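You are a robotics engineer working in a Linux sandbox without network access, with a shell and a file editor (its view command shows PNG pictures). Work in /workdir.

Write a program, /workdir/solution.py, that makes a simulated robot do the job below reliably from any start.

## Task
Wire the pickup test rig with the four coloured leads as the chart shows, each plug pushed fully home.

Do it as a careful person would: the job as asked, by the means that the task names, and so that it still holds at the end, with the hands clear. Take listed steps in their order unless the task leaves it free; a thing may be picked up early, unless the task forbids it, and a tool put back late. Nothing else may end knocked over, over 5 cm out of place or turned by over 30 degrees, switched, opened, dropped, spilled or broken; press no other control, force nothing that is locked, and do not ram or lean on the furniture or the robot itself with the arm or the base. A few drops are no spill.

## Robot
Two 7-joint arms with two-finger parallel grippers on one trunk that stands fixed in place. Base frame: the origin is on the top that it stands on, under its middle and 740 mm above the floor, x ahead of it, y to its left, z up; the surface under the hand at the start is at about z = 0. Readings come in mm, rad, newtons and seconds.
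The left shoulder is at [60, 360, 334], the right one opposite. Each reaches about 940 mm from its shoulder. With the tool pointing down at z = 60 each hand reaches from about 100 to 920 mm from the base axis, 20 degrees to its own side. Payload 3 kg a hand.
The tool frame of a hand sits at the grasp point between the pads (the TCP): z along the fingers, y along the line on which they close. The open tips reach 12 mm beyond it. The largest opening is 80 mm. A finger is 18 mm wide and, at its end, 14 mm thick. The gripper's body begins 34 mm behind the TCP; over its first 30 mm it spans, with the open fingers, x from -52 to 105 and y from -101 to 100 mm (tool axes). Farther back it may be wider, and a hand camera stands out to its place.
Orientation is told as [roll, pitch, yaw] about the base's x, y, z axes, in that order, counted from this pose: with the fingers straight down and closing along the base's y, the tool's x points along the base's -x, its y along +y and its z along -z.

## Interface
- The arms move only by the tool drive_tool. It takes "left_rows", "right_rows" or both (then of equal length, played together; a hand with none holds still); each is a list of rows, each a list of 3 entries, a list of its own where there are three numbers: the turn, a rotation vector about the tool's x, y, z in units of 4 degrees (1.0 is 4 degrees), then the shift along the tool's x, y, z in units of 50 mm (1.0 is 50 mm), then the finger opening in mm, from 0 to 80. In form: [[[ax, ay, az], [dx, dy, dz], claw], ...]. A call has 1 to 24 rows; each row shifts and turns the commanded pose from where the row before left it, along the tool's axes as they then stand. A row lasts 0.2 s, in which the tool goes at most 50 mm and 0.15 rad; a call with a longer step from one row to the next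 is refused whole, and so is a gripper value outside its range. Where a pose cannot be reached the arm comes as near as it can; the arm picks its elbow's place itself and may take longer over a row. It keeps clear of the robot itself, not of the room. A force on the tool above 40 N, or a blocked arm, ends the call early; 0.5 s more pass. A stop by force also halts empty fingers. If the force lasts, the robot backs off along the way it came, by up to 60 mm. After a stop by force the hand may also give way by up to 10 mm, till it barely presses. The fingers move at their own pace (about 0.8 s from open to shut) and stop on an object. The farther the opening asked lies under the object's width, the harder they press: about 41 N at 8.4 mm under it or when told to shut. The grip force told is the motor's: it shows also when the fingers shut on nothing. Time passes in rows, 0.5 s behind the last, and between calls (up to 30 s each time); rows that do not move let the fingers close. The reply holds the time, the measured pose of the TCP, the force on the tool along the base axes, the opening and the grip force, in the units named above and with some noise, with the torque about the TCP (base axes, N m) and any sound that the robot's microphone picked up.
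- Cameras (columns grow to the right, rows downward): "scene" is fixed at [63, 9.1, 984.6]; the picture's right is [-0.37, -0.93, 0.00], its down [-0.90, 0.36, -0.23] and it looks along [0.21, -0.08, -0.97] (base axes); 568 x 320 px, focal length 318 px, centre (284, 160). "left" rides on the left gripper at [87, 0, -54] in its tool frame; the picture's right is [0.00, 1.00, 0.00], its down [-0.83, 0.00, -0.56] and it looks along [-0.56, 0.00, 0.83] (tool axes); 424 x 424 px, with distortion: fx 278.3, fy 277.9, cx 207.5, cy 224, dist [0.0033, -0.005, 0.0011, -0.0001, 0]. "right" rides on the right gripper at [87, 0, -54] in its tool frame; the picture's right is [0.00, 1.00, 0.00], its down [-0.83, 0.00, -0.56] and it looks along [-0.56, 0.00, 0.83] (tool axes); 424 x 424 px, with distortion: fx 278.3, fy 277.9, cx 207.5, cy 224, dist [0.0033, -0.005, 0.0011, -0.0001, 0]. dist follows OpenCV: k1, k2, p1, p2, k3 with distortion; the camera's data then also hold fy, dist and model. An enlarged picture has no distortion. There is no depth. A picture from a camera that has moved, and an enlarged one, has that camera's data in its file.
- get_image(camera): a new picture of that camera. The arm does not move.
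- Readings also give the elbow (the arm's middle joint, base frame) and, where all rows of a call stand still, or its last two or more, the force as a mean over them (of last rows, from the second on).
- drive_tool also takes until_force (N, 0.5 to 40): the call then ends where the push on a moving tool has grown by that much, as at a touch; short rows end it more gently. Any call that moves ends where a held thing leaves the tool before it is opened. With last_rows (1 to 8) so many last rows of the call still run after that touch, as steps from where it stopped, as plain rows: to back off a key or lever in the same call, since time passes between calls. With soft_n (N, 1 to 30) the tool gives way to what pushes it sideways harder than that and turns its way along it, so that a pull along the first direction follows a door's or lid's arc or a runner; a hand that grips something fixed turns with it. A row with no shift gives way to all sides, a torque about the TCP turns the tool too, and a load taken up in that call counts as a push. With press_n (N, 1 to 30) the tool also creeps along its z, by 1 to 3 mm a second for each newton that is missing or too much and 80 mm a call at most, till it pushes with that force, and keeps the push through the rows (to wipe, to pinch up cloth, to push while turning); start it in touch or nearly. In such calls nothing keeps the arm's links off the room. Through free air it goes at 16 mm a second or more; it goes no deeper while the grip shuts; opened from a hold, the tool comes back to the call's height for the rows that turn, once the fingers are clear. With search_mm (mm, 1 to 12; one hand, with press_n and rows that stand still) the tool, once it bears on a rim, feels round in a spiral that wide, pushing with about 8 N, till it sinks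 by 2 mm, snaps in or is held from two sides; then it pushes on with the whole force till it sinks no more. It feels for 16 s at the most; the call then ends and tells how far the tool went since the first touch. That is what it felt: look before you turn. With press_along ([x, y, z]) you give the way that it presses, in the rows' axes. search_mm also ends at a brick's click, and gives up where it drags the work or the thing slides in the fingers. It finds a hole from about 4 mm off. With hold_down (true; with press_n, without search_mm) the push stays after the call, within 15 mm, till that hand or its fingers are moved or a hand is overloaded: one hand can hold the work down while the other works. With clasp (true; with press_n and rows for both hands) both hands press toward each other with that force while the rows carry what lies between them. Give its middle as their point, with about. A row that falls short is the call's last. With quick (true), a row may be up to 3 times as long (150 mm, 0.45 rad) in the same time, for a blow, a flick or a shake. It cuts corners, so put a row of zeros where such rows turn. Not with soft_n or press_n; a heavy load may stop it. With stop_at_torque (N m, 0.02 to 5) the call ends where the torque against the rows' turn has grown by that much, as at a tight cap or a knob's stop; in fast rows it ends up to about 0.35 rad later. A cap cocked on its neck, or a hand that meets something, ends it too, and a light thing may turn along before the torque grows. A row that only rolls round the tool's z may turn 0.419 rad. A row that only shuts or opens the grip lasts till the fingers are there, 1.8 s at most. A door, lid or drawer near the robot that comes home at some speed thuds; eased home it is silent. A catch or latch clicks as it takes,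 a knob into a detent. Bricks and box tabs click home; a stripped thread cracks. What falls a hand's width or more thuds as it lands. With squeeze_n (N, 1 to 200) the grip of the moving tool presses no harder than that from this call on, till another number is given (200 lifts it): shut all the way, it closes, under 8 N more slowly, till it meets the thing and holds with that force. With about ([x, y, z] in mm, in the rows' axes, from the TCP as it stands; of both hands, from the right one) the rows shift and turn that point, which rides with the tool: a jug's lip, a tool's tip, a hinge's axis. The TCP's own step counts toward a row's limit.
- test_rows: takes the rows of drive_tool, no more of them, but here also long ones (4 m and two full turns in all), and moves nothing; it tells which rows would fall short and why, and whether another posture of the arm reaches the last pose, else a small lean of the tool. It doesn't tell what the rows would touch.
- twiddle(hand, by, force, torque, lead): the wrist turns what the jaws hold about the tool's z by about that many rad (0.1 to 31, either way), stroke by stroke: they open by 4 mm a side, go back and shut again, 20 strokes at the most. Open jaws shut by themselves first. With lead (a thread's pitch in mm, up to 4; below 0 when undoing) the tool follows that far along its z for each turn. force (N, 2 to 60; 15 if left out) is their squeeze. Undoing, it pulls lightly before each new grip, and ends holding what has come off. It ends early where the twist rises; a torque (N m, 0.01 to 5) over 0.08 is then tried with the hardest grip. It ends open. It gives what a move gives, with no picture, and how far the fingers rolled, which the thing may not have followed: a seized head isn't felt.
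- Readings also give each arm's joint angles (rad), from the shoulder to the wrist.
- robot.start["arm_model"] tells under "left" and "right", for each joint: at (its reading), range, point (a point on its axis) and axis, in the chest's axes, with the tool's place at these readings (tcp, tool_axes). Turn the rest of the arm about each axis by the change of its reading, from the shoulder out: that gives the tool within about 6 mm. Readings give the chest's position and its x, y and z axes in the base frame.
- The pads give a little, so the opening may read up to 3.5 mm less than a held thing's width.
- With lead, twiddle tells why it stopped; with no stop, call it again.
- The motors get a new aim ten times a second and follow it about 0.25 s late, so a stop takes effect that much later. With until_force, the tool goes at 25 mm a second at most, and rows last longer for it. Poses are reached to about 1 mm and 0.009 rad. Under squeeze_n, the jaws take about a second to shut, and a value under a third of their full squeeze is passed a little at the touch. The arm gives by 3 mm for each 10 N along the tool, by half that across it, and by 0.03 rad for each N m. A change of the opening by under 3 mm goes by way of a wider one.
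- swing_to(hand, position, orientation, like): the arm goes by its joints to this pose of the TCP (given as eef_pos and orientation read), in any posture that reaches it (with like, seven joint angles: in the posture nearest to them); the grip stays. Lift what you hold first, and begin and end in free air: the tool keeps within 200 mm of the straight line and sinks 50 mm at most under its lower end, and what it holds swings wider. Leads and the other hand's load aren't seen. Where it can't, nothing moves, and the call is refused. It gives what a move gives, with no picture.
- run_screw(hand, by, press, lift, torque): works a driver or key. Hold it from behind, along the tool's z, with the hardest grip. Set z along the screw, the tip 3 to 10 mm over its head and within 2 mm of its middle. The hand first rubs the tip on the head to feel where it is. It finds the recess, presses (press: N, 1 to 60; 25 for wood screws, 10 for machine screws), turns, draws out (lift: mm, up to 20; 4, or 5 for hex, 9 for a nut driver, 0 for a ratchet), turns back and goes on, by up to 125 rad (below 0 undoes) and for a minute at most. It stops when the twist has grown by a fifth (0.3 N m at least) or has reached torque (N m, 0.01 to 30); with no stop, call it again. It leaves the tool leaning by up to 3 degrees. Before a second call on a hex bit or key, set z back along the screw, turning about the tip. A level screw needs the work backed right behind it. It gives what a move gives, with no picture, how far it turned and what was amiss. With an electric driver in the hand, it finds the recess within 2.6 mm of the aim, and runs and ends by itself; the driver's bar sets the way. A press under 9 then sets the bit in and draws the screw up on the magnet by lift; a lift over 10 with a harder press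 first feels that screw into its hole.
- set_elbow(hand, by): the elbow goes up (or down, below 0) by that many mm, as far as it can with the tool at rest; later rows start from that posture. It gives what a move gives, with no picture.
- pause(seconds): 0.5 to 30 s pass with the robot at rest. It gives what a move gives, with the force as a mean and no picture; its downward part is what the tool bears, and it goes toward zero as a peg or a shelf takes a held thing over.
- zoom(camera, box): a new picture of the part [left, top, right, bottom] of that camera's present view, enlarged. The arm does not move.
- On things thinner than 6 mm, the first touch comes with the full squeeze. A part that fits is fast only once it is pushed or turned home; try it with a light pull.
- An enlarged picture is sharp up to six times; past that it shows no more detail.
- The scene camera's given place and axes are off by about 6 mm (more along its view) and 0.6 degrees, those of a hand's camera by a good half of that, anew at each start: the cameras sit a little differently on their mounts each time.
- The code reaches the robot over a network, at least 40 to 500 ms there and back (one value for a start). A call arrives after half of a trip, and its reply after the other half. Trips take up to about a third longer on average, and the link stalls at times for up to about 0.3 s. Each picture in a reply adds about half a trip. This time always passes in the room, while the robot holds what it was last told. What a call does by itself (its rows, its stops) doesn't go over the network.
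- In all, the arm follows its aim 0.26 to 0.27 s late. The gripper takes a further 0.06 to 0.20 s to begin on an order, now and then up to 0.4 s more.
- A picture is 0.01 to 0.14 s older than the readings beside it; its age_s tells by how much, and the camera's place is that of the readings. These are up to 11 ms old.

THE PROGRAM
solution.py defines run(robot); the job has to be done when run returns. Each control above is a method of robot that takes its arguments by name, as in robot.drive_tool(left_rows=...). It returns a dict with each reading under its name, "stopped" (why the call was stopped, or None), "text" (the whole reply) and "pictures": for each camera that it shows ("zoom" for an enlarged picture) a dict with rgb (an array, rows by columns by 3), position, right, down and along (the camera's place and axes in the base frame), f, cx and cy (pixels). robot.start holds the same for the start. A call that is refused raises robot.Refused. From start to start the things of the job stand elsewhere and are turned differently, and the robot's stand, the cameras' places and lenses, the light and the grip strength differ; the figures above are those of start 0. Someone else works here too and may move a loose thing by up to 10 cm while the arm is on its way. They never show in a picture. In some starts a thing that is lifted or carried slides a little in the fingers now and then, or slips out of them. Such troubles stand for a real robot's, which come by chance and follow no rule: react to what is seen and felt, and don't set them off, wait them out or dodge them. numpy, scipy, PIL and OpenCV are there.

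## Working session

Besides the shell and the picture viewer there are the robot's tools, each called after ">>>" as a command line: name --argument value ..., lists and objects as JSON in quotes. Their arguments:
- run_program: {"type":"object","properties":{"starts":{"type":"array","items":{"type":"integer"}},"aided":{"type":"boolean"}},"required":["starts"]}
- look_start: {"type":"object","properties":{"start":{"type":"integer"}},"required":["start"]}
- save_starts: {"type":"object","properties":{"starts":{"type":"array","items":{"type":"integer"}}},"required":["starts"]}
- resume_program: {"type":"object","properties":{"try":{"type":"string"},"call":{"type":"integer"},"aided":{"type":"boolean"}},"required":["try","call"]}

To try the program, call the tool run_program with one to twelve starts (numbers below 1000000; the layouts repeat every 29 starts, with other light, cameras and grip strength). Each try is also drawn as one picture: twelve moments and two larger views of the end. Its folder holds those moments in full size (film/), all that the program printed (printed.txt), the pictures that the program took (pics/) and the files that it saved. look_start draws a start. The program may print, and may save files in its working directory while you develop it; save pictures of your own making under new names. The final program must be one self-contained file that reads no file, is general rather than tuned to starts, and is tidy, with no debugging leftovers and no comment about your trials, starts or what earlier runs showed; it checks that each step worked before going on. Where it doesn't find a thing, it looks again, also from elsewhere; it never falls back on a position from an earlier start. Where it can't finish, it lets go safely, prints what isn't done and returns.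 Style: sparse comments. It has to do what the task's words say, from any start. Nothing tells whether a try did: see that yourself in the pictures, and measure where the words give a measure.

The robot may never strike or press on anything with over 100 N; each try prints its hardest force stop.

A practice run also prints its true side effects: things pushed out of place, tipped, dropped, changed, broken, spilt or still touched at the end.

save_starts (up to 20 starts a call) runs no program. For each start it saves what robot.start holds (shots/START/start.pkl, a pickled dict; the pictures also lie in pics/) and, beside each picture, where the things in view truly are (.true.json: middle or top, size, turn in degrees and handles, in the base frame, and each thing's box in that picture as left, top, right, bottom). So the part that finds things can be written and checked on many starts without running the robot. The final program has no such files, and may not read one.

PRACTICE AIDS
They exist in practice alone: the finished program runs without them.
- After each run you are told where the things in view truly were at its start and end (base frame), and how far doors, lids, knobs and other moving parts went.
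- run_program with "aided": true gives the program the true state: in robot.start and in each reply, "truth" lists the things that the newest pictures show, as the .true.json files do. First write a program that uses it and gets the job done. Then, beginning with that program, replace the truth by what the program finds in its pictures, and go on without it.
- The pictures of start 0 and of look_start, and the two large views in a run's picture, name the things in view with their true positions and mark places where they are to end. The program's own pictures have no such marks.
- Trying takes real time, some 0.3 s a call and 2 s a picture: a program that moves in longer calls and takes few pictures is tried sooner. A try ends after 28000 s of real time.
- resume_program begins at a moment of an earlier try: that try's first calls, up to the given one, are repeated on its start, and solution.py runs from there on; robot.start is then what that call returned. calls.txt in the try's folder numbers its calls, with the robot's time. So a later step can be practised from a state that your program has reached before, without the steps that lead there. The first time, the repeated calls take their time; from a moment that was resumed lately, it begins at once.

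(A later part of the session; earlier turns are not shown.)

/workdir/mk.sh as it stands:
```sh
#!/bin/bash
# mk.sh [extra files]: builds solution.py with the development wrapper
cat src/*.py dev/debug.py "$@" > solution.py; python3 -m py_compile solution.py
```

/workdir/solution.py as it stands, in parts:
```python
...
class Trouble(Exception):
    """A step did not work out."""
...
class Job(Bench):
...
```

>>> resume_program --try "060_start1065" --call 423 --aided true

```text
start 1065: the program ran to its end; ended at 730 s after 71 calls; force stops 2, the hardest at 40 N; side effects: none; picture: runs/062_start1065/film.png
truly, at the start (base frame, mm): red patch lead middle [209.0, 125.0, 3.0]; red jack plug middle [219.0, -12.0, 7.0], turned -160.0 degrees; red jack plug middle [258.0, -3.0, 7.0], turned -10.0 degrees; yellow patch lead middle [326.0, 117.0, 3.0]; yellow jack plug middle [314.0, -19.0, 7.0], turned -170.0 degrees; yellow jack plug middle [354.0, -17.0, 7.0], turned -164.0 degrees; blue patch lead middle [297.0, -320.0, 3.0]; blue jack plug middle [211.0, -209.0, 7.0], turned 22.0 degrees; blue jack plug middle [257.0, -193.0, 7.0], turned -44.0 degrees; white patch lead middle [348.0, -267.0, 4.0]; white jack plug middle [312.0, -138.0, 7.0], turned -161.0 degrees; white jack plug middle [357.0, -127.0, 7.0], turned -175.0 degrees; wiring chart middle [604.0, -63.0, 133.0], turned -93.0 degrees
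truly, at the end (base frame, mm): red patch lead middle [209.0, 125.0, 3.0]; red jack plug middle [219.0, -12.0, 7.0], turned -156.0 degrees; red jack plug middle [258.0, -1.0, 7.0], turned -4.0 degrees; yellow patch lead middle [401.0, -37.0, 81.0]; yellow jack plug middle [410.0, 90.0, 52.0], turned 96.0 degrees; yellow jack plug middle [410.0, -151.0, 51.0], turned 10.0 degrees; blue patch lead middle [297.0, -320.0, 3.0]; blue jack plug middle [211.0, -209.0, 7.0], turned 26.0 degrees; blue jack plug middle [257.0, -193.0, 7.0], turned -144.0 degrees; white patch lead middle [452.0, -269.0, 76.0]; white jack plug middle [410.0, -193.0, 51.0], turned 93.0 degrees; white jack plug middle [410.0, -290.0, 51.0], turned 49.0 degrees
The plug in selector IN C may not be home and is pressed again.
ain
    Job.run(job)
    ~~~~~~~^^^^^
  File "solution.py", line 1678, in run
    self.step(sorted(leads, key=lambda colour: self.setbacks[colour] // 9))
    ~~~~~~~~~^^^^^^^^^^^^^^^^^^^^^^^^^^^^^^^^^^^^^^^^^^^^^^^^^^^^^^^^^^^^^^
  File "solution.py", line 1808, in step
    def step(self, leads): raise Trouble('enough')
                           ^^^^^^^^^^^^^^^^^^^^^^^
<run_path>.Trouble: enough
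```

```bash
cd /workdir && cp final_060.py solution.py; grep -v "look .* watch" runs/062_start1065/log.txt | sed 's/ q \[[^]]*\]//' | cut -c1-210 | head -110
```

```text
  1 648.1      . l 1  [399.6 330.2 509.8] F [0.  0.1 0.6] g 79.8
  2 649.0      . l 0 swing err [-0.2  0.1  0.2] [419.8 330.1 500.2] F [ 0.3 -0.6  0.3] g 79.8
  3 649.8      . r 1  [ 399.5 -329.6  509.4] F [ 0.3 -1.1 -0.1] g 79.9
  4 650.6      . r 0 swing err [ 0.   0.6 -0.1] [ 420.  -329.4  499.9] F [0.1 0.  0.5] g 79.9
  4 650.6 > inspect []
  5 650.6    look left inspect x4.4
  6 650.6    look right inspect x5.0
  6 650.6    height yellow 90 -0.4 [52.0]
  7 650.6    look left inspect x4.9
  8 650.6    look right inspect x4.1
  8 650.6    height yellow -151 2.2 [55.0]
  8 650.6 > look_at_socket [5]
  9 655.2      . r 0 swing err [-0.4  0.2 -0.4] [ 344.4 -151.6  251.3] F [ 0.8 -0.1 -0.5] g 79.9
 10 655.2    look right look_at_socket x4.5
 10 655.2    height yellow -151 3.0 [55.0]
 11 659.3      . r 0 swing err [ 0.2 -0.2  0. ] [ 420.2 -330.2  500. ] F [ 0.1 -0.3  0.4] g 79.9
 11 659.3 < look_at_socket 3.0
 11 659.3    height white -193 None [51.0]
 11 659.3 > look_at_socket [6]
 12 663.2      . r 0 swing err [ 0.2  0.3 -0.1] [ 345.  -193.5  251.6] F [ 0.2 -0.2  0.3] g 79.9
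 13 663.2    look right look_at_socket x4.6
 13 663.2    height white -193 -1.3 [51.0]
 14 667.3      . r 0 swing err [-0.4 -0.2 -0.3] [ 419.6 -330.2  499.7] F [-0.4  0.5  0. ] g 79.9
 14 667.3 < look_at_socket -1.3
 15 667.3    look left inspect x6.0
 16 667.3    look right inspect x6.0
 16 667.3    height white -290 -1.7 [51.0]
 16 667.3    seated [1, 5, 6, 7] {5: np.float64(2.99228650444345)}
 16 667.3 > reseat [5]
 17 671.8      . l 0 swing err [ 0.1 -0.5 -0.1] [ 423.6 -151.2  216.1] F [ 0.5 -0.6 -0.1] g 79.8
 18 673.0      . l 1  [ 423.7 -151.1  216.2] F [-0.3 -0.4 -0.5] g 24.4
 19 674.0      . l 0 swing err [ 0.5 -0.5  1.2] [ 424.  -151.2  107.4] F [ 0.9 -1.2  0.9] g 24.6
 20 676.0      . l 7 {'until_force': 8} [ 409.8 -150.9   75.1] F [1.1 0.1 3.3] g 24.4
 21 681.6      . l 1  [ 409.9 -149.8   75.2] F [-0.6  5.   3.9] g 14.3
 21 681.6 > free_socket [left <yellow [-7.   0.  16.6] [-0.391  0.     0.921] 0.00> 5]
 22 682.5      . l 0 swing err [-1.4  0.7 -1.9] [ 408.4 -150.   109.1] F [-0.2  0.4 -1.2] g 12.9
 23 682.5       TRUE [([410.0, 90.0, 52.0], 1), ([412.0, -151.0, 76.0], 3)] stopped None
 24 683.4      . l 0 swing err [ 0.4 -0.3  0.2] [ 405.7 -151.   108.2] F [ 0.7  0.6 -0.9] g 12.9
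 25 683.4       TRUE [([410.0, 90.0, 52.0], 1), ([410.0, -151.0, 75.0], 0)] stopped None
 26 685.0      . l 9 {'until_force': 2} [ 405.8 -150.9  103.7] F [-0.1  0.8 -0.6] g 12.9 stopped in row 4 (left hand): the force on the tool changed by as much as was asked
 27 685.0       TRUE [([410.0, 90.0, 52.0], 1), ([410.0, -151.0, 70.0], 0)] stopped stopped in row 4 (left hand): the force on the tool changed by as much as was asked; the commanded pose now lies on the row's 
 28 685.9      . l 0 swing err [ 0.1 -0.3 -0.5] [ 409.9 -151.   110.5] F [-1.5 -0.7 -0.7] g 12.9
 29 685.9       TRUE [([410.0, 90.0, 52.0], 1), ([413.0, -151.0, 77.0], 4)] stopped None
 30 686.8      . l 0 swing err [-0.   0.   0.5] [ 414.3 -150.7  108.5] F [-1.  -1.3  0.5] g 12.9
 31 686.8       TRUE [([410.0, 90.0, 52.0], 1), ([415.0, -151.0, 75.0], 9)] stopped None
 32 688.1      . l 9 {'until_force': 2} [ 414.6 -151.2  105.2] F [0.5 0.2 0.1] g 12.9 stopped in row 3 (left hand): the force on the tool changed by as much as was asked
 33 688.1       TRUE [([410.0, 90.0, 52.0], 1), ([415.0, -151.0, 72.0], 10)] stopped stopped in row 3 (left hand): the force on the tool changed by as much as was asked; the commanded pose now lies on the row's
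 34 689.1      . l 0 swing err [-0.1 -0.2 -0.3] [ 409.7 -150.9  110.7] F [1.4 0.  0.3] g 12.9
 35 689.1       TRUE [([410.0, 90.0, 52.0], 1), ([412.0, -151.0, 77.0], 5)] stopped None
 35 689.1 > rake [left <yellow [-9.7  0.  22.7] [-0.391  0.     0.921] 0.00> 5]
 36 690.1      . l 0 swing err [ 0.1 -0.2  0.1] [ 409.9 -150.9  143.8] F [ 0.2  0.3 -0.3] g 12.9
 37 690.1       TRUE [([410.0, 90.0, 52.0], 1), ([413.0, -151.0, 111.0], 5)] stopped None
 38 691.1      . l 0 swing err [ 0.2 -0.6 -0.1] [ 438.  -151.3  143.6] F [ 1.1  0.  -0.8] g 12.9
 39 691.1       TRUE [([410.0, 90.0, 52.0], 0), ([441.0, -151.0, 110.0], 5)] stopped None
 40 693.7      . l 10 {'until_force': 2.5} [ 437.8 -151.   114.5] F [0.5 0.6 0.3] g 12.9 stopped in row 10 (left hand): the force on the tool changed by as much as was asked
 41 693.7       TRUE [([410.0, 90.0, 52.0], 0), ([440.0, -151.0, 81.0], 5)] stopped stopped in row 10 (left hand): the force on the tool changed by as much as was asked; the commanded pose now lies on the row's
 42 699.2      . l 21 {'until_force': 6} [ 319.4 -121.2  114.8] F [-0.2  0.2 -0.9] g 12.8
 43 699.2       TRUE [([410.0, 90.0, 52.0], 0), ([323.0, -121.0, 81.0], 2)] stopped None
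 44 701.7      . l 5 {'until_force': 4} [ 319.5 -122.   159.2] F [-0.3  0.1 -0.1] g 12.8
 45 701.7       TRUE [([410.0, 90.0, 52.0], 0), ([323.0, -122.0, 126.0], 2)] stopped None
 46 703.3      . l 0 swing err [-0.3 -0.1 -0.3] [ 409.5 -150.8  143.4] F [ 0.2  0.2 -0.4] g 12.8
 47 703.3       TRUE [([410.0, 90.0, 52.0], 0), ([414.0, -151.0, 110.0], 2)] stopped None
 47 703.3 > plug_in [left <yellow [-9.7  0.  22.7] [-0.391  0.     0.921] 0.00> 5]
 48 704.3      . l 0 swing err [-0.3  0.  -0.2] [ 409.5 -150.7  109.5] F [-1.2  0.4  0.7] g 12.9
 49 704.3       TRUE [([410.0, 90.0, 52.0], 0), ([412.0, -151.0, 76.0], 4)] stopped None
 50 705.6      . l 5 {'until_force': 5} [ 409.  -150.8  103.3] F [-0.7 -0.3 -3.6] g 12.9 stopped in row 3 (left hand): the force on the tool changed by as much as was asked
 51 705.6       TRUE [([410.0, 90.0, 52.0], 0), ([412.0, -151.0, 70.0], 4)] stopped stopped in row 3 (left hand): the force on the tool changed by as much as was asked; the commanded pose now lies on the row's 
 52 712.8      . l 10 {'press_n': 16, 'search_mm': 7} [ 406.5 -151.8   96.4] F [-0.4  0.7 -0.3] g 12.9 the left tool went since the first touch: [-3.7, -0.3, -6.7] stopped in row 10 (left hand): it sank and bea
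 53 712.8       TRUE [([410.0, 90.0, 52.0], 0), ([411.0, -151.0, 63.0], 1)] stopped stopped in row 10 (left hand): it sank and bears again, or is held from two sides; the commanded pose is now the measured one
 53 712.8 > push_home [left <yellow [-9.7  0.  22.7] [-0.391  0.     0.921] 0.00> 5 False]
 54 716.3      . l 14 {'press_n': 18, 'soft_n': 1} [ 405.8 -151.4   84.5] F [-1.9  1.  17.4] g 12.9 heard: snap
 55 716.3       TRUE [([410.0, 90.0, 52.0], 0), ([410.0, -151.0, 51.0], 1)] stopped None
 56 717.8      . l 1  [ 405.9 -151.4   84.4] F [-0.2  0.3 -0.5] g 19.8
 57 717.8       TRUE [([410.0, 90.0, 52.0], 0), ([410.0, -151.0, 51.0], 1)] stopped None
 57 717.8 > withdraw [left 5]
 58 718.8      . l 0 swing err [-0.3  0.5  0. ] [ 418.7 -150.8  116.9] F [-0.6  0.   0.6] g 19.8
 59 718.8       TRUE [([410.0, 90.0, 52.0], 0), ([410.0, -151.0, 51.0], 1)] stopped None
 60 723.2      . l 8 {'until_force': 5} [ 394.  -151.1  203.7] F [ 0.3 -0.1 -0.1] g 19.8
 61 723.2       TRUE [([410.0, 90.0, 52.0], 0), ([410.0, -151.0, 51.0], 0)] stopped None
 61 723.2 < withdraw True
 62 727.7      . l 0 swing err [-0.1 -0.1 -0.2] [419.9 329.9 499.8] F [0.4 1.1 0.5] g 19.8
 63 728.9      . l 1  [420.  329.8 499.7] F [0.  0.  0.6] g 79.9
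 63 728.9 > inspect []
 64 728.9    look left inspect x4.4
 65 728.9    look right inspect x5.0
 65 728.9    height yellow 90 -0.7 [52.0]
 66 728.9    look left inspect x4.9
 67 728.9    look right inspect x4.1
 67 728.9    height yellow -151 -0.3 [51.0]
 67 728.9    height white -193 -0.5 [51.0]
 68 728.9    look left inspect x6.0
 69 728.9    look right inspect x6.0
 69 728.9    height white -290 -1.7 [51.0]
 69 728.9    seated [1, 5, 6, 7] {}
Traceback (most recent call last):
  File "solution.py", line 1782, in run
    globals().get('main', Job.run)(job); job.report(); print(dict(job.setbacks))
    ~~~~~~~~~~~~~~~~~~~~~~~~~~~~~~^^^^^
  File "solution.py", line 1807, in main
    Job.run(job)
    ~~~~~~~^^^^^
  File "solution.py", line 1678, in run
    self.step(sorted(leads, key=lambda colour: self.setbacks[colour] // 9))
    ~~~~~~~~~^^^^^^^^^^^^^^^^^^^^^^^^^^^^^^^^^^^^^^^^^^^^^^^^^^^^^^^^^^^^^^
  File "solution.py", line 1808, in step
    def step(self, leads): raise Trouble('enough')
                           ^^^^^^^^^^^^^^^^^^^^^^^
<run_path>.Trouble: enough
 69 728.9 real 190
```

```bash
cd /workdir && cat > dev/x14.py <<'E'
_step = Job.step
def step(self, leads):
    if DBG['n'] > 560: raise Trouble('enough')
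    return _step(self, leads)
Job.step = step
E
./mk.sh dev/x14.py; python3 -c "print([(s,s%29) for s in [3003,3004,3005,3006,3019,3020,3024,3025,3027,3029,3031]])"
```

```text
[(3003, 16), (3004, 17), (3005, 18), (3006, 19), (3019, 3), (3020, 4), (3024, 8), (3025, 9), (3027, 11), (3029, 13), (3031, 15)]
```

>>> run_program --starts '[1065,3003,3004,3005,3006,3019,3020,3024,3025,3027,3029,3031]' --aided true

```text
start 1065: the program ran to its end; ended at 698 s after 440 calls; force stops 0; side effects: none; picture: runs/063_start1065/film.png
truly, at the start (base frame, mm): red patch lead middle [209.0, 125.0, 3.0]; red jack plug middle [219.0, -12.0, 7.0], turned -160.0 degrees; red jack plug middle [258.0, -3.0, 7.0], turned -10.0 degrees; yellow patch lead middle [326.0, 117.0, 3.0]; yellow jack plug middle [314.0, -19.0, 7.0], turned -170.0 degrees; yellow jack plug middle [354.0, -17.0, 7.0], turned -164.0 degrees; blue patch lead middle [297.0, -320.0, 3.0]; blue jack plug middle [211.0, -209.0, 7.0], turned 22.0 degrees; blue jack plug middle [257.0, -193.0, 7.0], turned -44.0 degrees; white patch lead middle [348.0, -267.0, 4.0]; white jack plug middle [312.0, -138.0, 7.0], turned -161.0 degrees; white jack plug middle [357.0, -127.0, 7.0], turned -175.0 degrees; wiring chart middle [604.0, -63.0, 133.0], turned -93.0 degrees
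truly, at the end (base frame, mm): red patch lead middle [358.0, 31.0, 85.0]; red jack plug middle [410.0, -109.0, 51.0], turned 38.0 degrees; red jack plug middle [410.0, 150.0, 51.0], turned 91.0 degrees; yellow patch lead middle [373.0, -25.0, 78.0]; yellow jack plug middle [410.0, 90.0, 51.0], turned 92.0 degrees; yellow jack plug middle [410.0, -151.0, 51.0], turned 122.0 degrees; blue patch lead middle [346.0, -50.0, 121.0]; blue jack plug middle [410.0, 30.0, 51.0], turned 136.0 degrees; blue jack plug middle [410.0, -67.0, 51.0], turned 87.0 degrees; white patch lead middle [454.0, -274.0, 74.0]; white jack plug middle [410.0, -193.0, 51.0], turned 92.0 degrees; white jack plug middle [410.0, -290.0, 51.0], turned 63.0 degrees
All plugs are home.
{'white': 1, 'yellow': 1}

start 3003: the program ran to its end; ended at 867 s after 527 calls; force stops 0; side effects: none; picture: runs/063_start3003/film.png
truly, at the start (base frame, mm): red patch lead middle [264.0, 74.0, 5.0]; red jack plug middle [176.0, -34.0, 7.0], turned -27.0 degrees; red jack plug middle [214.0, -50.0, 7.0], turned -34.0 degrees; yellow patch lead middle [301.0, 125.0, 4.0]; yellow jack plug middle [319.0, -11.0, 7.0], turned -170.0 degrees; yellow jack plug middle [358.0, 1.0, 7.0], turned -162.0 degrees; blue patch lead middle [217.0, -427.0, 3.0]; blue jack plug middle [213.0, -290.0, 7.0], turned -16.0 degrees; blue jack plug middle [253.0, -294.0, 7.0], turned -28.0 degrees; white patch lead middle [288.0, -323.0, 3.0]; white jack plug middle [321.0, -189.0, 7.0], turned -35.0 degrees; white jack plug middle [355.0, -210.0, 7.0], turned 153.0 degrees; wiring chart middle [626.0, -144.0, 133.0], turned -89.0 degrees
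truly, at the end (base frame, mm): red patch lead middle [388.0, -54.0, 111.0]; red jack plug middle [410.0, 100.0, 51.0], turned -29.0 degrees; red jack plug middle [410.0, -159.0, 51.0], turned 61.0 degrees; yellow patch lead middle [385.0, -71.0, 106.0]; yellow jack plug middle [410.0, 40.0, 51.0], turned 99.0 degrees; yellow jack plug middle [410.0, -201.0, 51.0], turned 150.0 degrees; blue patch lead middle [349.0, -93.0, 145.0]; blue jack plug middle [410.0, -20.0, 51.0], turned 107.0 degrees; blue jack plug middle [410.0, -117.0, 51.0], turned 88.0 degrees; white patch lead middle [376.0, -333.0, 66.0]; white jack plug middle [410.0, -243.0, 51.0], turned 89.0 degrees; white jack plug middle [410.0, -340.0, 51.0], turned -49.0 degrees
All plugs are home.
{'white': 1, 'yellow': 1, 'blue': 1}

start 3004: the program ran to its end; ended at 655 s after 418 calls; force stops 0; side effects: none; picture: runs/063_start3004/film.png
truly, at the start (base frame, mm): red patch lead middle [190.0, 58.0, 5.0]; red jack plug middle [154.0, -71.0, 8.0], turned 10.0 degrees; red jack plug middle [207.0, -74.0, 7.0], turned -174.0 degrees; yellow patch lead middle [302.0, 127.0, 3.0]; yellow jack plug middle [317.0, -8.0, 7.0], turned -111.0 degrees; yellow jack plug middle [354.0, 0.0, 7.0], turned -126.0 degrees; blue patch lead middle [275.0, -334.0, 3.0]; blue jack plug middle [210.0, -214.0, 7.0], turned 11.0 degrees; blue jack plug middle [248.0, -200.0, 7.0], turned 5.0 degrees; white patch lead middle [358.0, -304.0, 24.0]; white jack plug middle [304.0, -186.0, 7.0], turned -158.0 degrees; white jack plug middle [343.0, -171.0, 7.0], turned -157.0 degrees; wiring chart middle [617.0, -187.0, 133.0], turned -93.0 degrees; pickup cover middle [385.0, 305.0, 17.0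], turned -90.0 degrees
truly, at the end (base frame, mm): red patch lead middle [435.0, -60.0, 86.0]; red jack plug middle [410.0, -159.0, 51.0], turned 59.0 degrees; red jack plug middle [410.0, 100.0, 51.0], turned 87.0 degrees; yellow patch lead middle [372.0, -79.0, 101.0]; yellow jack plug middle [410.0, 40.0, 51.0], turned 84.0 degrees; yellow jack plug middle [410.0, -201.0, 51.0], turned 135.0 degrees; blue patch lead middle [346.0, -96.0, 135.0]; blue jack plug middle [410.0, -20.0, 51.0], turned 102.0 degrees; blue jack plug middle [410.0, -117.0, 51.0], turned 93.0 degrees; white patch lead middle [365.0, -321.0, 69.0]; white jack plug middle [410.0, -340.0, 51.0], turned 134.0 degrees; white jack plug middle [410.0, -243.0, 51.0], turned 91.0 degrees
The yellow lead needs another try: the plug is not where it was seen.
All plugs are home.
{'yellow': 2}

start 3005: the program ran to its end; ended at 701 s after 411 calls; force stops 0; side effects: none; picture: runs/063_start3005/film.png
truly, at the start (base frame, mm): red patch lead middle [166.0, 100.0, 3.0]; red jack plug middle [164.0, -37.0, 7.0], turned -166.0 degrees; red jack plug middle [203.0, -32.0, 7.0], turned -16.0 degrees; yellow patch lead middle [348.0, 167.0, 3.0]; yellow jack plug middle [306.0, 37.0, 7.0], turned 177.0 degrees; yellow jack plug middle [346.0, 31.0, 7.0], turned -176.0 degrees; blue patch lead middle [219.0, -284.0, 3.0]; blue jack plug middle [176.0, -154.0, 7.0], turned 1.0 degrees; blue jack plug middle [215.0, -147.0, 7.0], turned -5.0 degrees; white patch lead middle [299.0, -237.0, 3.0]; white jack plug middle [283.0, -101.0, 7.0], turned -10.0 degrees; white jack plug middle [323.0, -102.0, 7.0], turned -9.0 degrees; wiring chart middle [623.0, -70.0,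 133.0], turned -92.0 degrees
truly, at the end (base frame, mm): red patch lead middle [359.0, 31.0, 88.0]; red jack plug middle [410.0, -109.0, 51.0], turned 2.0 degrees; red jack plug middle [410.0, 150.0, 51.0], turned 92.0 degrees; yellow patch lead middle [373.0, -27.0, 80.0]; yellow jack plug middle [410.0, 90.0, 51.0], turned 98.0 degrees; yellow jack plug middle [410.0, -151.0, 51.0], turned 153.0 degrees; blue patch lead middle [343.0, -48.0, 118.0]; blue jack plug middle [410.0, 30.0, 51.0], turned 133.0 degrees; blue jack plug middle [410.0, -67.0, 51.0], turned 90.0 degrees; white patch lead middle [360.0, -269.0, 74.0]; white jack plug middle [410.0, -290.0, 51.0], turned 157.0 degrees; white jack plug middle [410.0, -193.0, 51.0], turned 89.0 degrees
The yellow lead needs another try: there is no room for the fingers.
All plugs are home.
{'yellow': 2}

start 3006: the program ran to its end; ended at 708 s after 389 calls; force stops 0; side effects: none; picture: runs/063_start3006/film.png
truly, at the start (base frame, mm): red patch lead middle [271.0, 135.0, 4.0]; red jack plug middle [189.0, 22.0, 7.0], turned -33.0 degrees; red jack plug middle [226.0, 9.0, 7.0], turned -28.0 degrees; yellow patch lead middle [334.0, 98.0, 5.0]; yellow jack plug middle [317.0, -37.0, 7.0], turned 0.0 degrees; yellow jack plug middle [358.0, -37.0, 7.0], turned 2.0 degrees; blue patch lead middle [203.0, -270.0, 3.0]; blue jack plug middle [197.0, -133.0, 7.0], turned -15.0 degrees; blue jack plug middle [237.0, -137.0, 7.0], turned -21.0 degrees; white patch lead middle [336.0, -343.0, 3.0]; white jack plug middle [291.0, -213.0, 7.0], turned 3.0 degrees; white jack plug middle [330.0, -206.0, 7.0], turned 3.0 degrees; wiring chart middle [621.0, -123.0, 133.0],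 turned -88.0 degrees; pickup cover middle [385.0, 355.0, 17.0], turned -90.0 degrees
truly, at the end (base frame, mm): red patch lead middle [365.0, 0.0, 106.0]; red jack plug middle [410.0, 150.0, 51.0], turned -94.0 degrees; red jack plug middle [410.0, -109.0, 51.0], turned -170.0 degrees; yellow patch lead middle [379.0, -13.0, 106.0]; yellow jack plug middle [410.0, 90.0, 51.0], turned 81.0 degrees; yellow jack plug middle [410.0, -151.0, 51.0], turned 62.0 degrees; blue patch lead middle [341.0, -41.0, 117.0]; blue jack plug middle [410.0, 30.0, 51.0], turned 148.0 degrees; blue jack plug middle [410.0, -67.0, 51.0], turned 87.0 degrees; white patch lead middle [345.0, -272.0, 114.0]; white jack plug middle [410.0, -193.0, 51.0], turned 156.0 degrees; white jack plug middle [410.0, -290.0, 51.0], turned 90.0 degrees
All plugs are home.
{'yellow': 1}

start 3019: the program ran to its end; ended at 974 s after 592 calls; force stops 1, the hardest at 48 N; side effects: none; picture: runs/063_start3019/film.png
truly, at the start (base frame, mm): red patch lead middle [269.0, 145.0, 5.0]; red jack plug middle [201.0, 28.0, 7.0], turned -24.0 degrees; red jack plug middle [237.0, 11.0, 7.0], turned -18.0 degrees; yellow patch lead middle [274.0, 163.0, 5.0]; yellow jack plug middle [304.0, 28.0, 7.0], turned -174.0 degrees; yellow jack plug middle [339.0, 46.0, 7.0], turned -158.0 degrees; blue patch lead middle [211.0, -366.0, 3.0]; blue jack plug middle [196.0, -230.0, 7.0], turned -11.0 degrees; blue jack plug middle [236.0, -231.0, 7.0], turned -17.0 degrees; white patch lead middle [351.0, -268.0, 3.0]; white jack plug middle [299.0, -153.0, 7.0], turned 30.0 degrees; white jack plug middle [333.0, -131.0, 7.0], turned 25.0 degrees; wiring chart middle [615.0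, -77.0, 133.0], turned -91.0 degrees; pickup cover middle [385.0, 355.0, 17.0], turned -90.0 degrees
truly, at the end (base frame, mm): red patch lead middle [314.0, 118.0, 3.0]; red jack plug middle [205.0, 29.0, 7.0], turned 139.0 degrees; red jack plug middle [240.0, 10.0, 7.0], turned 142.0 degrees; yellow patch lead middle [387.0, -26.0, 145.0]; yellow jack plug middle [410.0, 90.0, 51.0], turned 92.0 degrees; yellow jack plug middle [410.0, -151.0, 51.0], turned 161.0 degrees; blue patch lead middle [211.0, -366.0, 3.0]; blue jack plug middle [196.0, -230.0, 7.0], turned -11.0 degrees; blue jack plug middle [236.0, -231.0, 7.0], turned -17.0 degrees; white patch lead middle [510.0, 328.0, 11.0]; white jack plug middle [431.0, 529.0, 7.0], turned 180.0 degrees; white jack plug middle [525.0, 207.0, 7.0], turned -105.0 degrees
The white lead needs another try: the fingers did not get hold of the lead.
The white lead needs another try: the fingers did not get hold of the lead.
The white lead needs another try: the fingers did not get hold of the lead.
The white lead needs another try: the left arm found no way.
The plug in meter IN may not be home and is pressed again.
The white lead needs another try: no white plug was found.
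The white lead needs another try: the fingers did not get hold of the lead.
The white lead needs another try: the white cable cannot be gripped.
The white lead needs another try: the plug is not where it was seen.
The white lead needs another try: the white cable cannot be gripped.
cks))
    ~~~~~~~~~~~~~~~~~~~~~~~~~~~~~~^^^^^
  File "solution.py", line 1678, in run
    self.step(sorted(leads, key=lambda colour: self.setbacks[colour] // 9))
    ~~~~~~~~~^^^^^^^^^^^^^^^^^^^^^^^^^^^^^^^^^^^^^^^^^^^^^^^^^^^^^^^^^^^^^^
  File "solution.py", line 1792, in step
    if DBG['n'] > 560: raise Trouble('enough')
                       ^^^^^^^^^^^^^^^^^^^^^^^
<run_path>.Trouble: enough

start 3020: the program ran to its end; ended at 633 s after 374 calls; force stops 0; side effects: none; picture: runs/063_start3020/film.png
truly, at the start (base frame, mm): red patch lead middle [244.0, 166.0, 3.0]; red jack plug middle [209.0, 34.0, 7.0], turned -180.0 degrees; red jack plug middle [249.0, 30.0, 7.0], turned -30.0 degrees; yellow patch lead middle [337.0, 142.0, 3.0]; yellow jack plug middle [310.0, 8.0, 7.0], turned -176.0 degrees; yellow jack plug middle [349.0, 6.0, 7.0], turned -170.0 degrees; blue patch lead middle [215.0, -288.0, 3.0]; blue jack plug middle [209.0, -151.0, 7.0], turned -15.0 degrees; blue jack plug middle [249.0, -155.0, 7.0], turned -21.0 degrees; white patch lead middle [298.0, -242.0, 3.0]; white jack plug middle [290.0, -106.0, 7.0], turned -13.0 degrees; white jack plug middle [329.0, -109.0, 7.0], turned -12.0 degrees; wiring chart middle [616.0, -89.0, 133.0], turned -86.0 degrees
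truly, at the end (base frame, mm): red patch lead middle [378.0, 22.0, 97.0]; red jack plug middle [410.0, 150.0, 51.0], turned 98.0 degrees; red jack plug middle [410.0, -109.0, 51.0], turned 113.0 degrees; yellow patch lead middle [368.0, -26.0, 88.0]; yellow jack plug middle [410.0, 90.0, 51.0], turned 92.0 degrees; yellow jack plug middle [410.0, -151.0, 51.0], turned 142.0 degrees; blue patch lead middle [346.0, -44.0, 137.0]; blue jack plug middle [410.0, 30.0, 51.0], turned 100.0 degrees; blue jack plug middle [410.0, -67.0, 51.0], turned 88.0 degrees; white patch lead middle [356.0, -267.0, 77.0]; white jack plug middle [410.0, -290.0, 51.0], turned 151.0 degrees; white jack plug middle [410.0, -193.0, 51.0], turned 91.0 degrees
The yellow lead needs another try: the plug slipped out.
All plugs are home.
{'yellow': 1}

start 3024: the program ran to its end; ended at 621 s after 387 calls; force stops 0; side effects: none; picture: runs/063_start3024/film.png
truly, at the start (base frame, mm): red patch lead middle [238.0, 119.0, 3.0]; red jack plug middle [173.0, -1.0, 7.0], turned 167.0 degrees; red jack plug middle [210.0, -15.0, 7.0], turned -43.0 degrees; yellow patch lead middle [326.0, 111.0, 3.0]; yellow jack plug middle [286.0, -20.0, 7.0], turned 178.0 degrees; yellow jack plug middle [325.0, -26.0, 7.0], turned -176.0 degrees; blue patch lead middle [230.0, -289.0, 4.0]; blue jack plug middle [214.0, -157.0, 7.0], turned -11.0 degrees; blue jack plug middle [258.0, -151.0, 7.0], turned 1.0 degrees; white patch lead middle [241.0, -308.0, 5.0]; white jack plug middle [309.0, -189.0, 7.0], turned 99.0 degrees; white jack plug middle [341.0, -215.0, 7.0], turned 143.0 degrees; wiring chart middle [612.0, -139.0, 133.0], turned -94.0 degrees
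truly, at the end (base frame, mm): red patch lead middle [363.0, 30.0, 81.0]; red jack plug middle [410.0, -109.0, 51.0], turned 4.0 degrees; red jack plug middle [410.0, 150.0, 51.0], turned 88.0 degrees; yellow patch lead middle [369.0, -18.0, 66.0]; yellow jack plug middle [410.0, -151.0, 51.0], turned 13.0 degrees; yellow jack plug middle [410.0, 90.0, 51.0], turned 93.0 degrees; blue patch lead middle [343.0, -46.0, 117.0]; blue jack plug middle [410.0, 30.0, 51.0], turned 137.0 degrees; blue jack plug middle [410.0, -67.0, 51.0], turned 88.0 degrees; white patch lead middle [350.0, -258.0, 141.0]; white jack plug middle [410.0, -290.0, 51.0], turned 96.0 degrees; white jack plug middle [410.0, -193.0, 51.0], turned 51.0 degrees
All plugs are home.
{'white': 1}

start 3025: the program ran to its end; ended at 603 s after 359 calls; force stops 0; side effects: none; picture: runs/063_start3025/film.png
truly, at the start (base frame, mm): red patch lead middle [267.0, 151.0, 4.0]; red jack plug middle [214.0, 21.0, 7.0], turned -22.0 degrees; red jack plug middle [255.0, 20.0, 7.0], turned -18.0 degrees; yellow patch lead middle [320.0, 95.0, 8.0]; yellow jack plug middle [300.0, -38.0, 7.0], turned -6.0 degrees; yellow jack plug middle [339.0, -42.0, 7.0], turned 3.0 degrees; blue patch lead middle [248.0, -346.0, 3.0]; blue jack plug middle [201.0, -218.0, 7.0], turned 3.0 degrees; blue jack plug middle [240.0, -209.0, 7.0], turned -3.0 degrees; white patch lead middle [319.0, -310.0, 3.0]; white jack plug middle [285.0, -178.0, 7.0], turned -2.0 degrees; white jack plug middle [325.0, -174.0, 7.0], turned -2.0 degrees; wiring chart middle [626.0, -42.0, 133.0], turned -91.0 degrees
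truly, at the end (base frame, mm): red patch lead middle [368.0, -3.0, 98.0]; red jack plug middle [410.0, 150.0, 51.0], turned -81.0 degrees; red jack plug middle [410.0, -109.0, 51.0], turned -90.0 degrees; yellow patch lead middle [375.0, -12.0, 97.0]; yellow jack plug middle [410.0, 90.0, 51.0], turned 64.0 degrees; yellow jack plug middle [410.0, -151.0, 51.0], turned 35.0 degrees; blue patch lead middle [347.0, -57.0, 111.0]; blue jack plug middle [410.0, 30.0, 51.0], turned 130.0 degrees; blue jack plug middle [410.0, -67.0, 51.0], turned 88.0 degrees; white patch lead middle [345.0, -272.0, 110.0]; white jack plug middle [410.0, -193.0, 51.0], turned 164.0 degrees; white jack plug middle [410.0, -290.0, 51.0], turned 89.0 degrees
All plugs are home.
{}

start 3027: the program ran to its end; ended at 919 s after 484 calls; force stops 0; side effects: none; picture: runs/063_start3027/film.png
truly, at the start (base frame, mm): red patch lead middle [231.0, 106.0, 3.0]; red jack plug middle [198.0, -27.0, 7.0], turned -179.0 degrees; red jack plug middle [238.0, -31.0, 7.0], turned -29.0 degrees; yellow patch lead middle [342.0, 147.0, 3.0]; yellow jack plug middle [318.0, 12.0, 7.0], turned -175.0 degrees; yellow jack plug middle [358.0, 11.0, 7.0], turned -169.0 degrees; blue patch lead middle [278.0, -392.0, 3.0]; blue jack plug middle [225.0, -266.0, 7.0], turned 6.0 degrees; blue jack plug middle [264.0, -256.0, 7.0], turned -13.0 degrees; white patch lead middle [303.0, -277.0, 3.0]; white jack plug middle [303.0, -141.0, 7.0], turned -36.0 degrees; white jack plug middle [337.0, -162.0, 7.0], turned -41.0 degrees; wiring chart middle [615.0, -126.0, 133.0], turned -89.0 degrees
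truly, at the end (base frame, mm): red patch lead middle [374.0, 24.0, 95.0]; red jack plug middle [410.0, 150.0, 51.0], turned 90.0 degrees; red jack plug middle [410.0, -109.0, 51.0], turned 112.0 degrees; yellow patch lead middle [369.0, -26.0, 83.0]; yellow jack plug middle [410.0, 90.0, 51.0], turned 92.0 degrees; yellow jack plug middle [410.0, -151.0, 51.0], turned 134.0 degrees; blue patch lead middle [345.0, -52.0, 123.0]; blue jack plug middle [410.0, 30.0, 51.0], turned 104.0 degrees; blue jack plug middle [410.0, -67.0, 51.0], turned 93.0 degrees; white patch lead middle [388.0, -277.0, 62.0]; white jack plug middle [410.0, -193.0, 51.0], turned 90.0 degrees; white jack plug middle [410.0, -290.0, 51.0], turned 155.0 degrees
The plug in meter IN may not be home and is pressed again.
All plugs are home.
{'white': 1, 7: 1, 'yellow': 1}

start 3029: the program ran to its end; ended at 1528 s after 700 calls; force stops 0; side effects: none; picture: runs/063_start3029/film.png
truly, at the start (base frame, mm): red patch lead middle [159.0, 150.0, 3.0]; red jack plug middle [197.0, 18.0, 7.0], turned -148.0 degrees; red jack plug middle [233.0, 35.0, 7.0], turned 2.0 degrees; yellow patch lead middle [302.0, 142.0, 3.0]; yellow jack plug middle [314.0, 6.0, 7.0], turned -160.0 degrees; yellow jack plug middle [353.0, 15.0, 7.0], turned -153.0 degrees; blue patch lead middle [212.0, -248.0, 4.0]; blue jack plug middle [201.0, -109.0, 7.0], turned 177.0 degrees; blue jack plug middle [239.0, -117.0, 7.0], turned 177.0 degrees; white patch lead middle [243.0, -233.0, 6.0]; white jack plug middle [272.0, -110.0, 8.0], turned 161.0 degrees; white jack plug middle [306.0, -107.0, 7.0], turned 153.0 degrees; wiring chart middle [613.0, 6.0, 133.0], turned -88.0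 degrees; pickup cover middle [385.0, 355.0, 17.0], turned -90.0 degrees; pole piece board middle [325.0, 355.0, 7.0], turned -90.0 degrees; pickup leaflet middle [593.0, 520.0, 133.0], turned -90.0 degrees
truly, at the end (base frame, mm): red patch lead middle [360.0, 30.0, 89.0]; red jack plug middle [410.0, -109.0, 51.0], turned 5.0 degrees; red jack plug middle [410.0, 150.0, 51.0], turned 89.0 degrees; yellow patch lead middle [374.0, -27.0, 79.0]; yellow jack plug middle [410.0, 90.0, 51.0], turned 89.0 degrees; yellow jack plug middle [410.0, -151.0, 51.0], turned 136.0 degrees; blue patch lead middle [397.0, -58.0, 114.0]; blue jack plug middle [410.0, -67.0, 51.0], turned -78.0 degrees; blue jack plug middle [410.0, 30.0, 51.0], turned 134.0 degrees; white patch lead middle [386.0, -199.0, 115.0]; white jack plug middle [410.0, -290.0, 51.0], turned -148.0 degrees; white jack plug middle [410.0, -193.0, 51.0], turned -97.0 degrees
The blue lead needs another try: the plug was not handed over.
The blue lead needs another try: the fingers did not get hold of the lead.
The plug in BRIDGE pickup may not be home and is pressed again.
The plug in selector OUT may not be home and is pressed again.
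The plug in selector OUT may not be home and is pressed again.
All plugs are home.
{'yellow': 1, 'blue': 3, 2: 1, 6: 2}

start 3031: the program ran to its end; ended at 754 s after 489 calls; force stops 0; side effects: none; picture: runs/063_start3031/film.png
truly, at the start (base frame, mm): red patch lead middle [208.0, 114.0, 3.0]; red jack plug middle [175.0, -18.0, 7.0], turned -179.0 degrees; red jack plug middle [215.0, -22.0, 7.0], turned -29.0 degrees; yellow patch lead middle [363.0, 186.0, 3.0]; yellow jack plug middle [322.0, 63.0, 7.0], turned 161.0 degrees; yellow jack plug middle [359.0, 47.0, 7.0], turned -49.0 degrees; blue patch lead middle [210.0, -279.0, 3.0]; blue jack plug middle [176.0, -148.0, 7.0], turned -5.0 degrees; blue jack plug middle [211.0, -141.0, 7.0], turned -105.0 degrees; white patch lead middle [293.0, -315.0, 6.0]; white jack plug middle [328.0, -182.0, 7.0], turned -12.0 degrees; white jack plug middle [358.0, -202.0, 8.0], turned -18.0 degrees; wiring chart middle [602.0, -122.0, 133.0], turned -92.0 degrees
truly, at the end (base frame, mm): red patch lead middle [358.0, 30.0, 89.0]; red jack plug middle [410.0, -109.0, 51.0], turned -2.0 degrees; red jack plug middle [410.0, 150.0, 51.0], turned 87.0 degrees; yellow patch lead middle [367.0, -20.0, 84.0]; yellow jack plug middle [410.0, 90.0, 51.0], turned 94.0 degrees; yellow jack plug middle [410.0, -151.0, 51.0], turned 99.0 degrees; blue patch lead middle [343.0, -44.0, 133.0]; blue jack plug middle [410.0, 30.0, 51.0], turned 97.0 degrees; blue jack plug middle [410.0, -67.0, 51.0], turned 87.0 degrees; white patch lead middle [354.0, -250.0, 151.0]; white jack plug middle [410.0, -290.0, 51.0], turned -89.0 degrees; white jack plug middle [410.0, -193.0, 51.0],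 turned -24.0 degrees
The yellow lead needs another try: the plug is not where it was seen.
The yellow lead needs another try: the fingers did not get hold of the lead.
All plugs are home.
{'white': 1, 'yellow': 3}
```

```bash
cd /workdir && cp final_060.py solution.py; L=runs/063_start3019/log.txt; grep -n -E "!!|> (wire|fetch|reseat|relocate|lay_down|recover|hand_over|insert)|40 N|seated|REFUSED" $L | sed 's/ q \[[^]]*\]//' | cut -c1-170 | head -70
```

```text
52: 39  66.2 > wire [<G left [ 317.8 -113.9   13.5] (6.4, 0, 20.0, array([  0. ,  -0. , -56.6]), 0.5)>]
67: 47  86.3 !! take the fingers did not get hold of the lead
68: 49  86.3 !! wire the fingers did not get hold of the lead
73: 52 101.0    seated [] {}
86: 58 101.0 > wire [<G left [ 284.2 -135.2   13.4] (6.4, 0, 20.0, array([ -0. ,   0. , -57.2]), 0.6)>]
103: 67 128.6 > hand_over [left <white [-24.1   0.    2.4] [ 0.998  0.    -0.064] 0.86> -161.8]
115: 77 149.4 > insert [right <white [-7.3  0.  17.1] [-0.393  0.     0.919] 0.86> 6]
141: 93 189.9    seated [6] {}
151: 97 189.9 > wire [<G left [ 323.9 -109.2   16.7] (6.4, 0, 20.0, array([ -0. ,   0. , -64.7]), 0.3)>]
166:105 208.0 !! take the fingers did not get hold of the lead
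167:107 208.0 !! wire the fingers did not get hold of the lead
181:115 232.6    seated [6] {}
193:119 232.6 > fetch [white]
207:128 248.4 > relocate [<white [ 334.5 -128.9   14.1] [-0.441  0.898  0.008] 0.89>]
227:136 264.7 !! take the fingers did not get hold of the lead
228:138 264.7 !! carry the fingers did not get hold of the lead
229:138 264.7 !! relocate the fingers did not get hold of the lead
230:138 264.7 !! fetch the fingers did not get hold of the lead
244:146 289.3    seated [6] {}
256:150 289.3 > fetch [white]
270:159 305.2 > relocate [<white [ 334.5 -128.8   14.2] [-0.444  0.896  0.003] 0.90>]
279:160 314.8      . REFUSED swing_to [ 363.2 -327.6  205. ] [ 1.1  0.8  0.   1.2 -0.   1.1 -0.7] it found no way there; nothing moved
281:161 317.1      . REFUSED swing_to [ 363.2 -327.6  205. ] [ 1.1  0.8  0.   1.2 -0.   1.1 -0.7] it found no way there; nothing moved
283:162 319.1      . REFUSED swing_to [ 363.2 -327.6  205. ] [ 1.1  0.8  0.   1.2 -0.   1.1 -0.7] it found no way there; nothing moved
285:163 320.8      . REFUSED swing_to [ 363.2 -327.6  205. ] [ 1.1  0.8  0.   1.2 -0.   1.1 -0.7] it found no way there; nothing moved
287:164 322.6      . REFUSED swing_to [ 363.2 -327.6  205. ] [ 1.1  0.8  0.   1.2 -0.   1.1 -0.7] it found no way there; nothing moved
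288:164 322.6 !! take the left arm found no way
289:166 322.6 !! carry the left arm found no way
290:166 322.6 !! relocate the left arm found no way
291:166 322.6 !! fetch the left arm found no way
304:173 339.3    seated [6] {}
316:179 339.3 > wire [<G left [ 324.1 -111.    13.4] (6.4, 0, 20.0, array([ -0. ,   0. , -64.5]), 0.6)>]
333:188 366.9 > hand_over [left <white [-24.5   0.    3.1] [ 0.993 -0.    -0.116] 0.90> -197.9]
345:198 386.5 > insert [right <white [-6.1  0.  17.6] [-0.391  0.     0.921] 0.90> 7]
380:219 433.9    seated [6, 7] {7: np.float64(1.7495516699418956)}
381:219 433.9 > reseat [7]
429:254 507.7    seated [] {}
451:270 507.7 > fetch [white]
470:285 522.1 !! fetch no white plug was found
487:295 548.3    seated [] {}
509:311 548.3 > fetch [white]
535:331 578.5 > wire [<G left [ 382.2 -160.6   60.6] (6.4, 0, 20.0, array([  8. ,   0. , -89.5]), 3.7)>]
550:339 592.7 !! take the fingers did not get hold of the lead
551:341 592.7 !! wire the fingers did not get hold of the lead
552:341 592.7 !! fetch the fingers did not get hold of the lead
571:353 618.5    seated [] {}
591:367 618.5 > fetch [white]
619:390 650.3 > relocate [<white [524.2 201.1   7. ] [-0.964  0.266  0.   ] 0.93>]
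624:390 650.3 !! relocate the white cable cannot be gripped
625:390 650.3 !! fetch the white cable cannot be gripped
641:399 671.1    seated [] {}
661:413 671.1 > fetch [white]
687:433 701.0 > wire [<G left [496.6 278.2  89.4] (6.4, 0, 14.0, array([ 0. ,  7.3, 24.3]), 8.3)>]
692:436 708.1 !! look_again the plug is not where it was seen
693:438 708.1 !! wire the plug is not where it was seen
694:438 708.1 !! fetch the plug is not where it was seen
712:449 728.9    seated [] {}
736:467 728.9 > fetch [white]
758:484 758.4 > relocate [<white [524.1 201.4   7. ] [-0.964  0.267  0.   ] 0.93>]
763:484 758.4 !! relocate the white cable cannot be gripped
764:484 758.4 !! fetch the white cable cannot be gripped
780:493 779.0    seated [] {}
793:499 779.0 > wire [<G right [309.3  -0.   13.4] (6.4, 0, 20.0, array([  0. ,   0. , 104.7]), 1.0)>]
810:508 806.9 > hand_over [right <yellow [-24.5  -0.    6.4] [ 1.    -0.     0.002] 0.82> 46.3]
822:518 830.3 > insert [left <yellow [-9.3 -0.  16.6] [-0.392 -0.     0.92 ] 0.82> 1]
856:540 875.0    seated [1] {}
866:544 875.0 > wire [<G right [338.9  24.1  16.2] (6.4, 0, 14.0, array([-8. ,  0. , 71.9]), 3.5)>]
883:553 902.0 > hand_over [right <yellow [-23.5  -0.    9.7] [ 1.    -0.    -0.004] 0.83> -62.0]
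895:563 924.1 > insert [left <yellow [-7.4 -0.  16.8] [-0.393  0.     0.919] 0.83> 5]
935:587 974.2    seated [1, 5] {}
```

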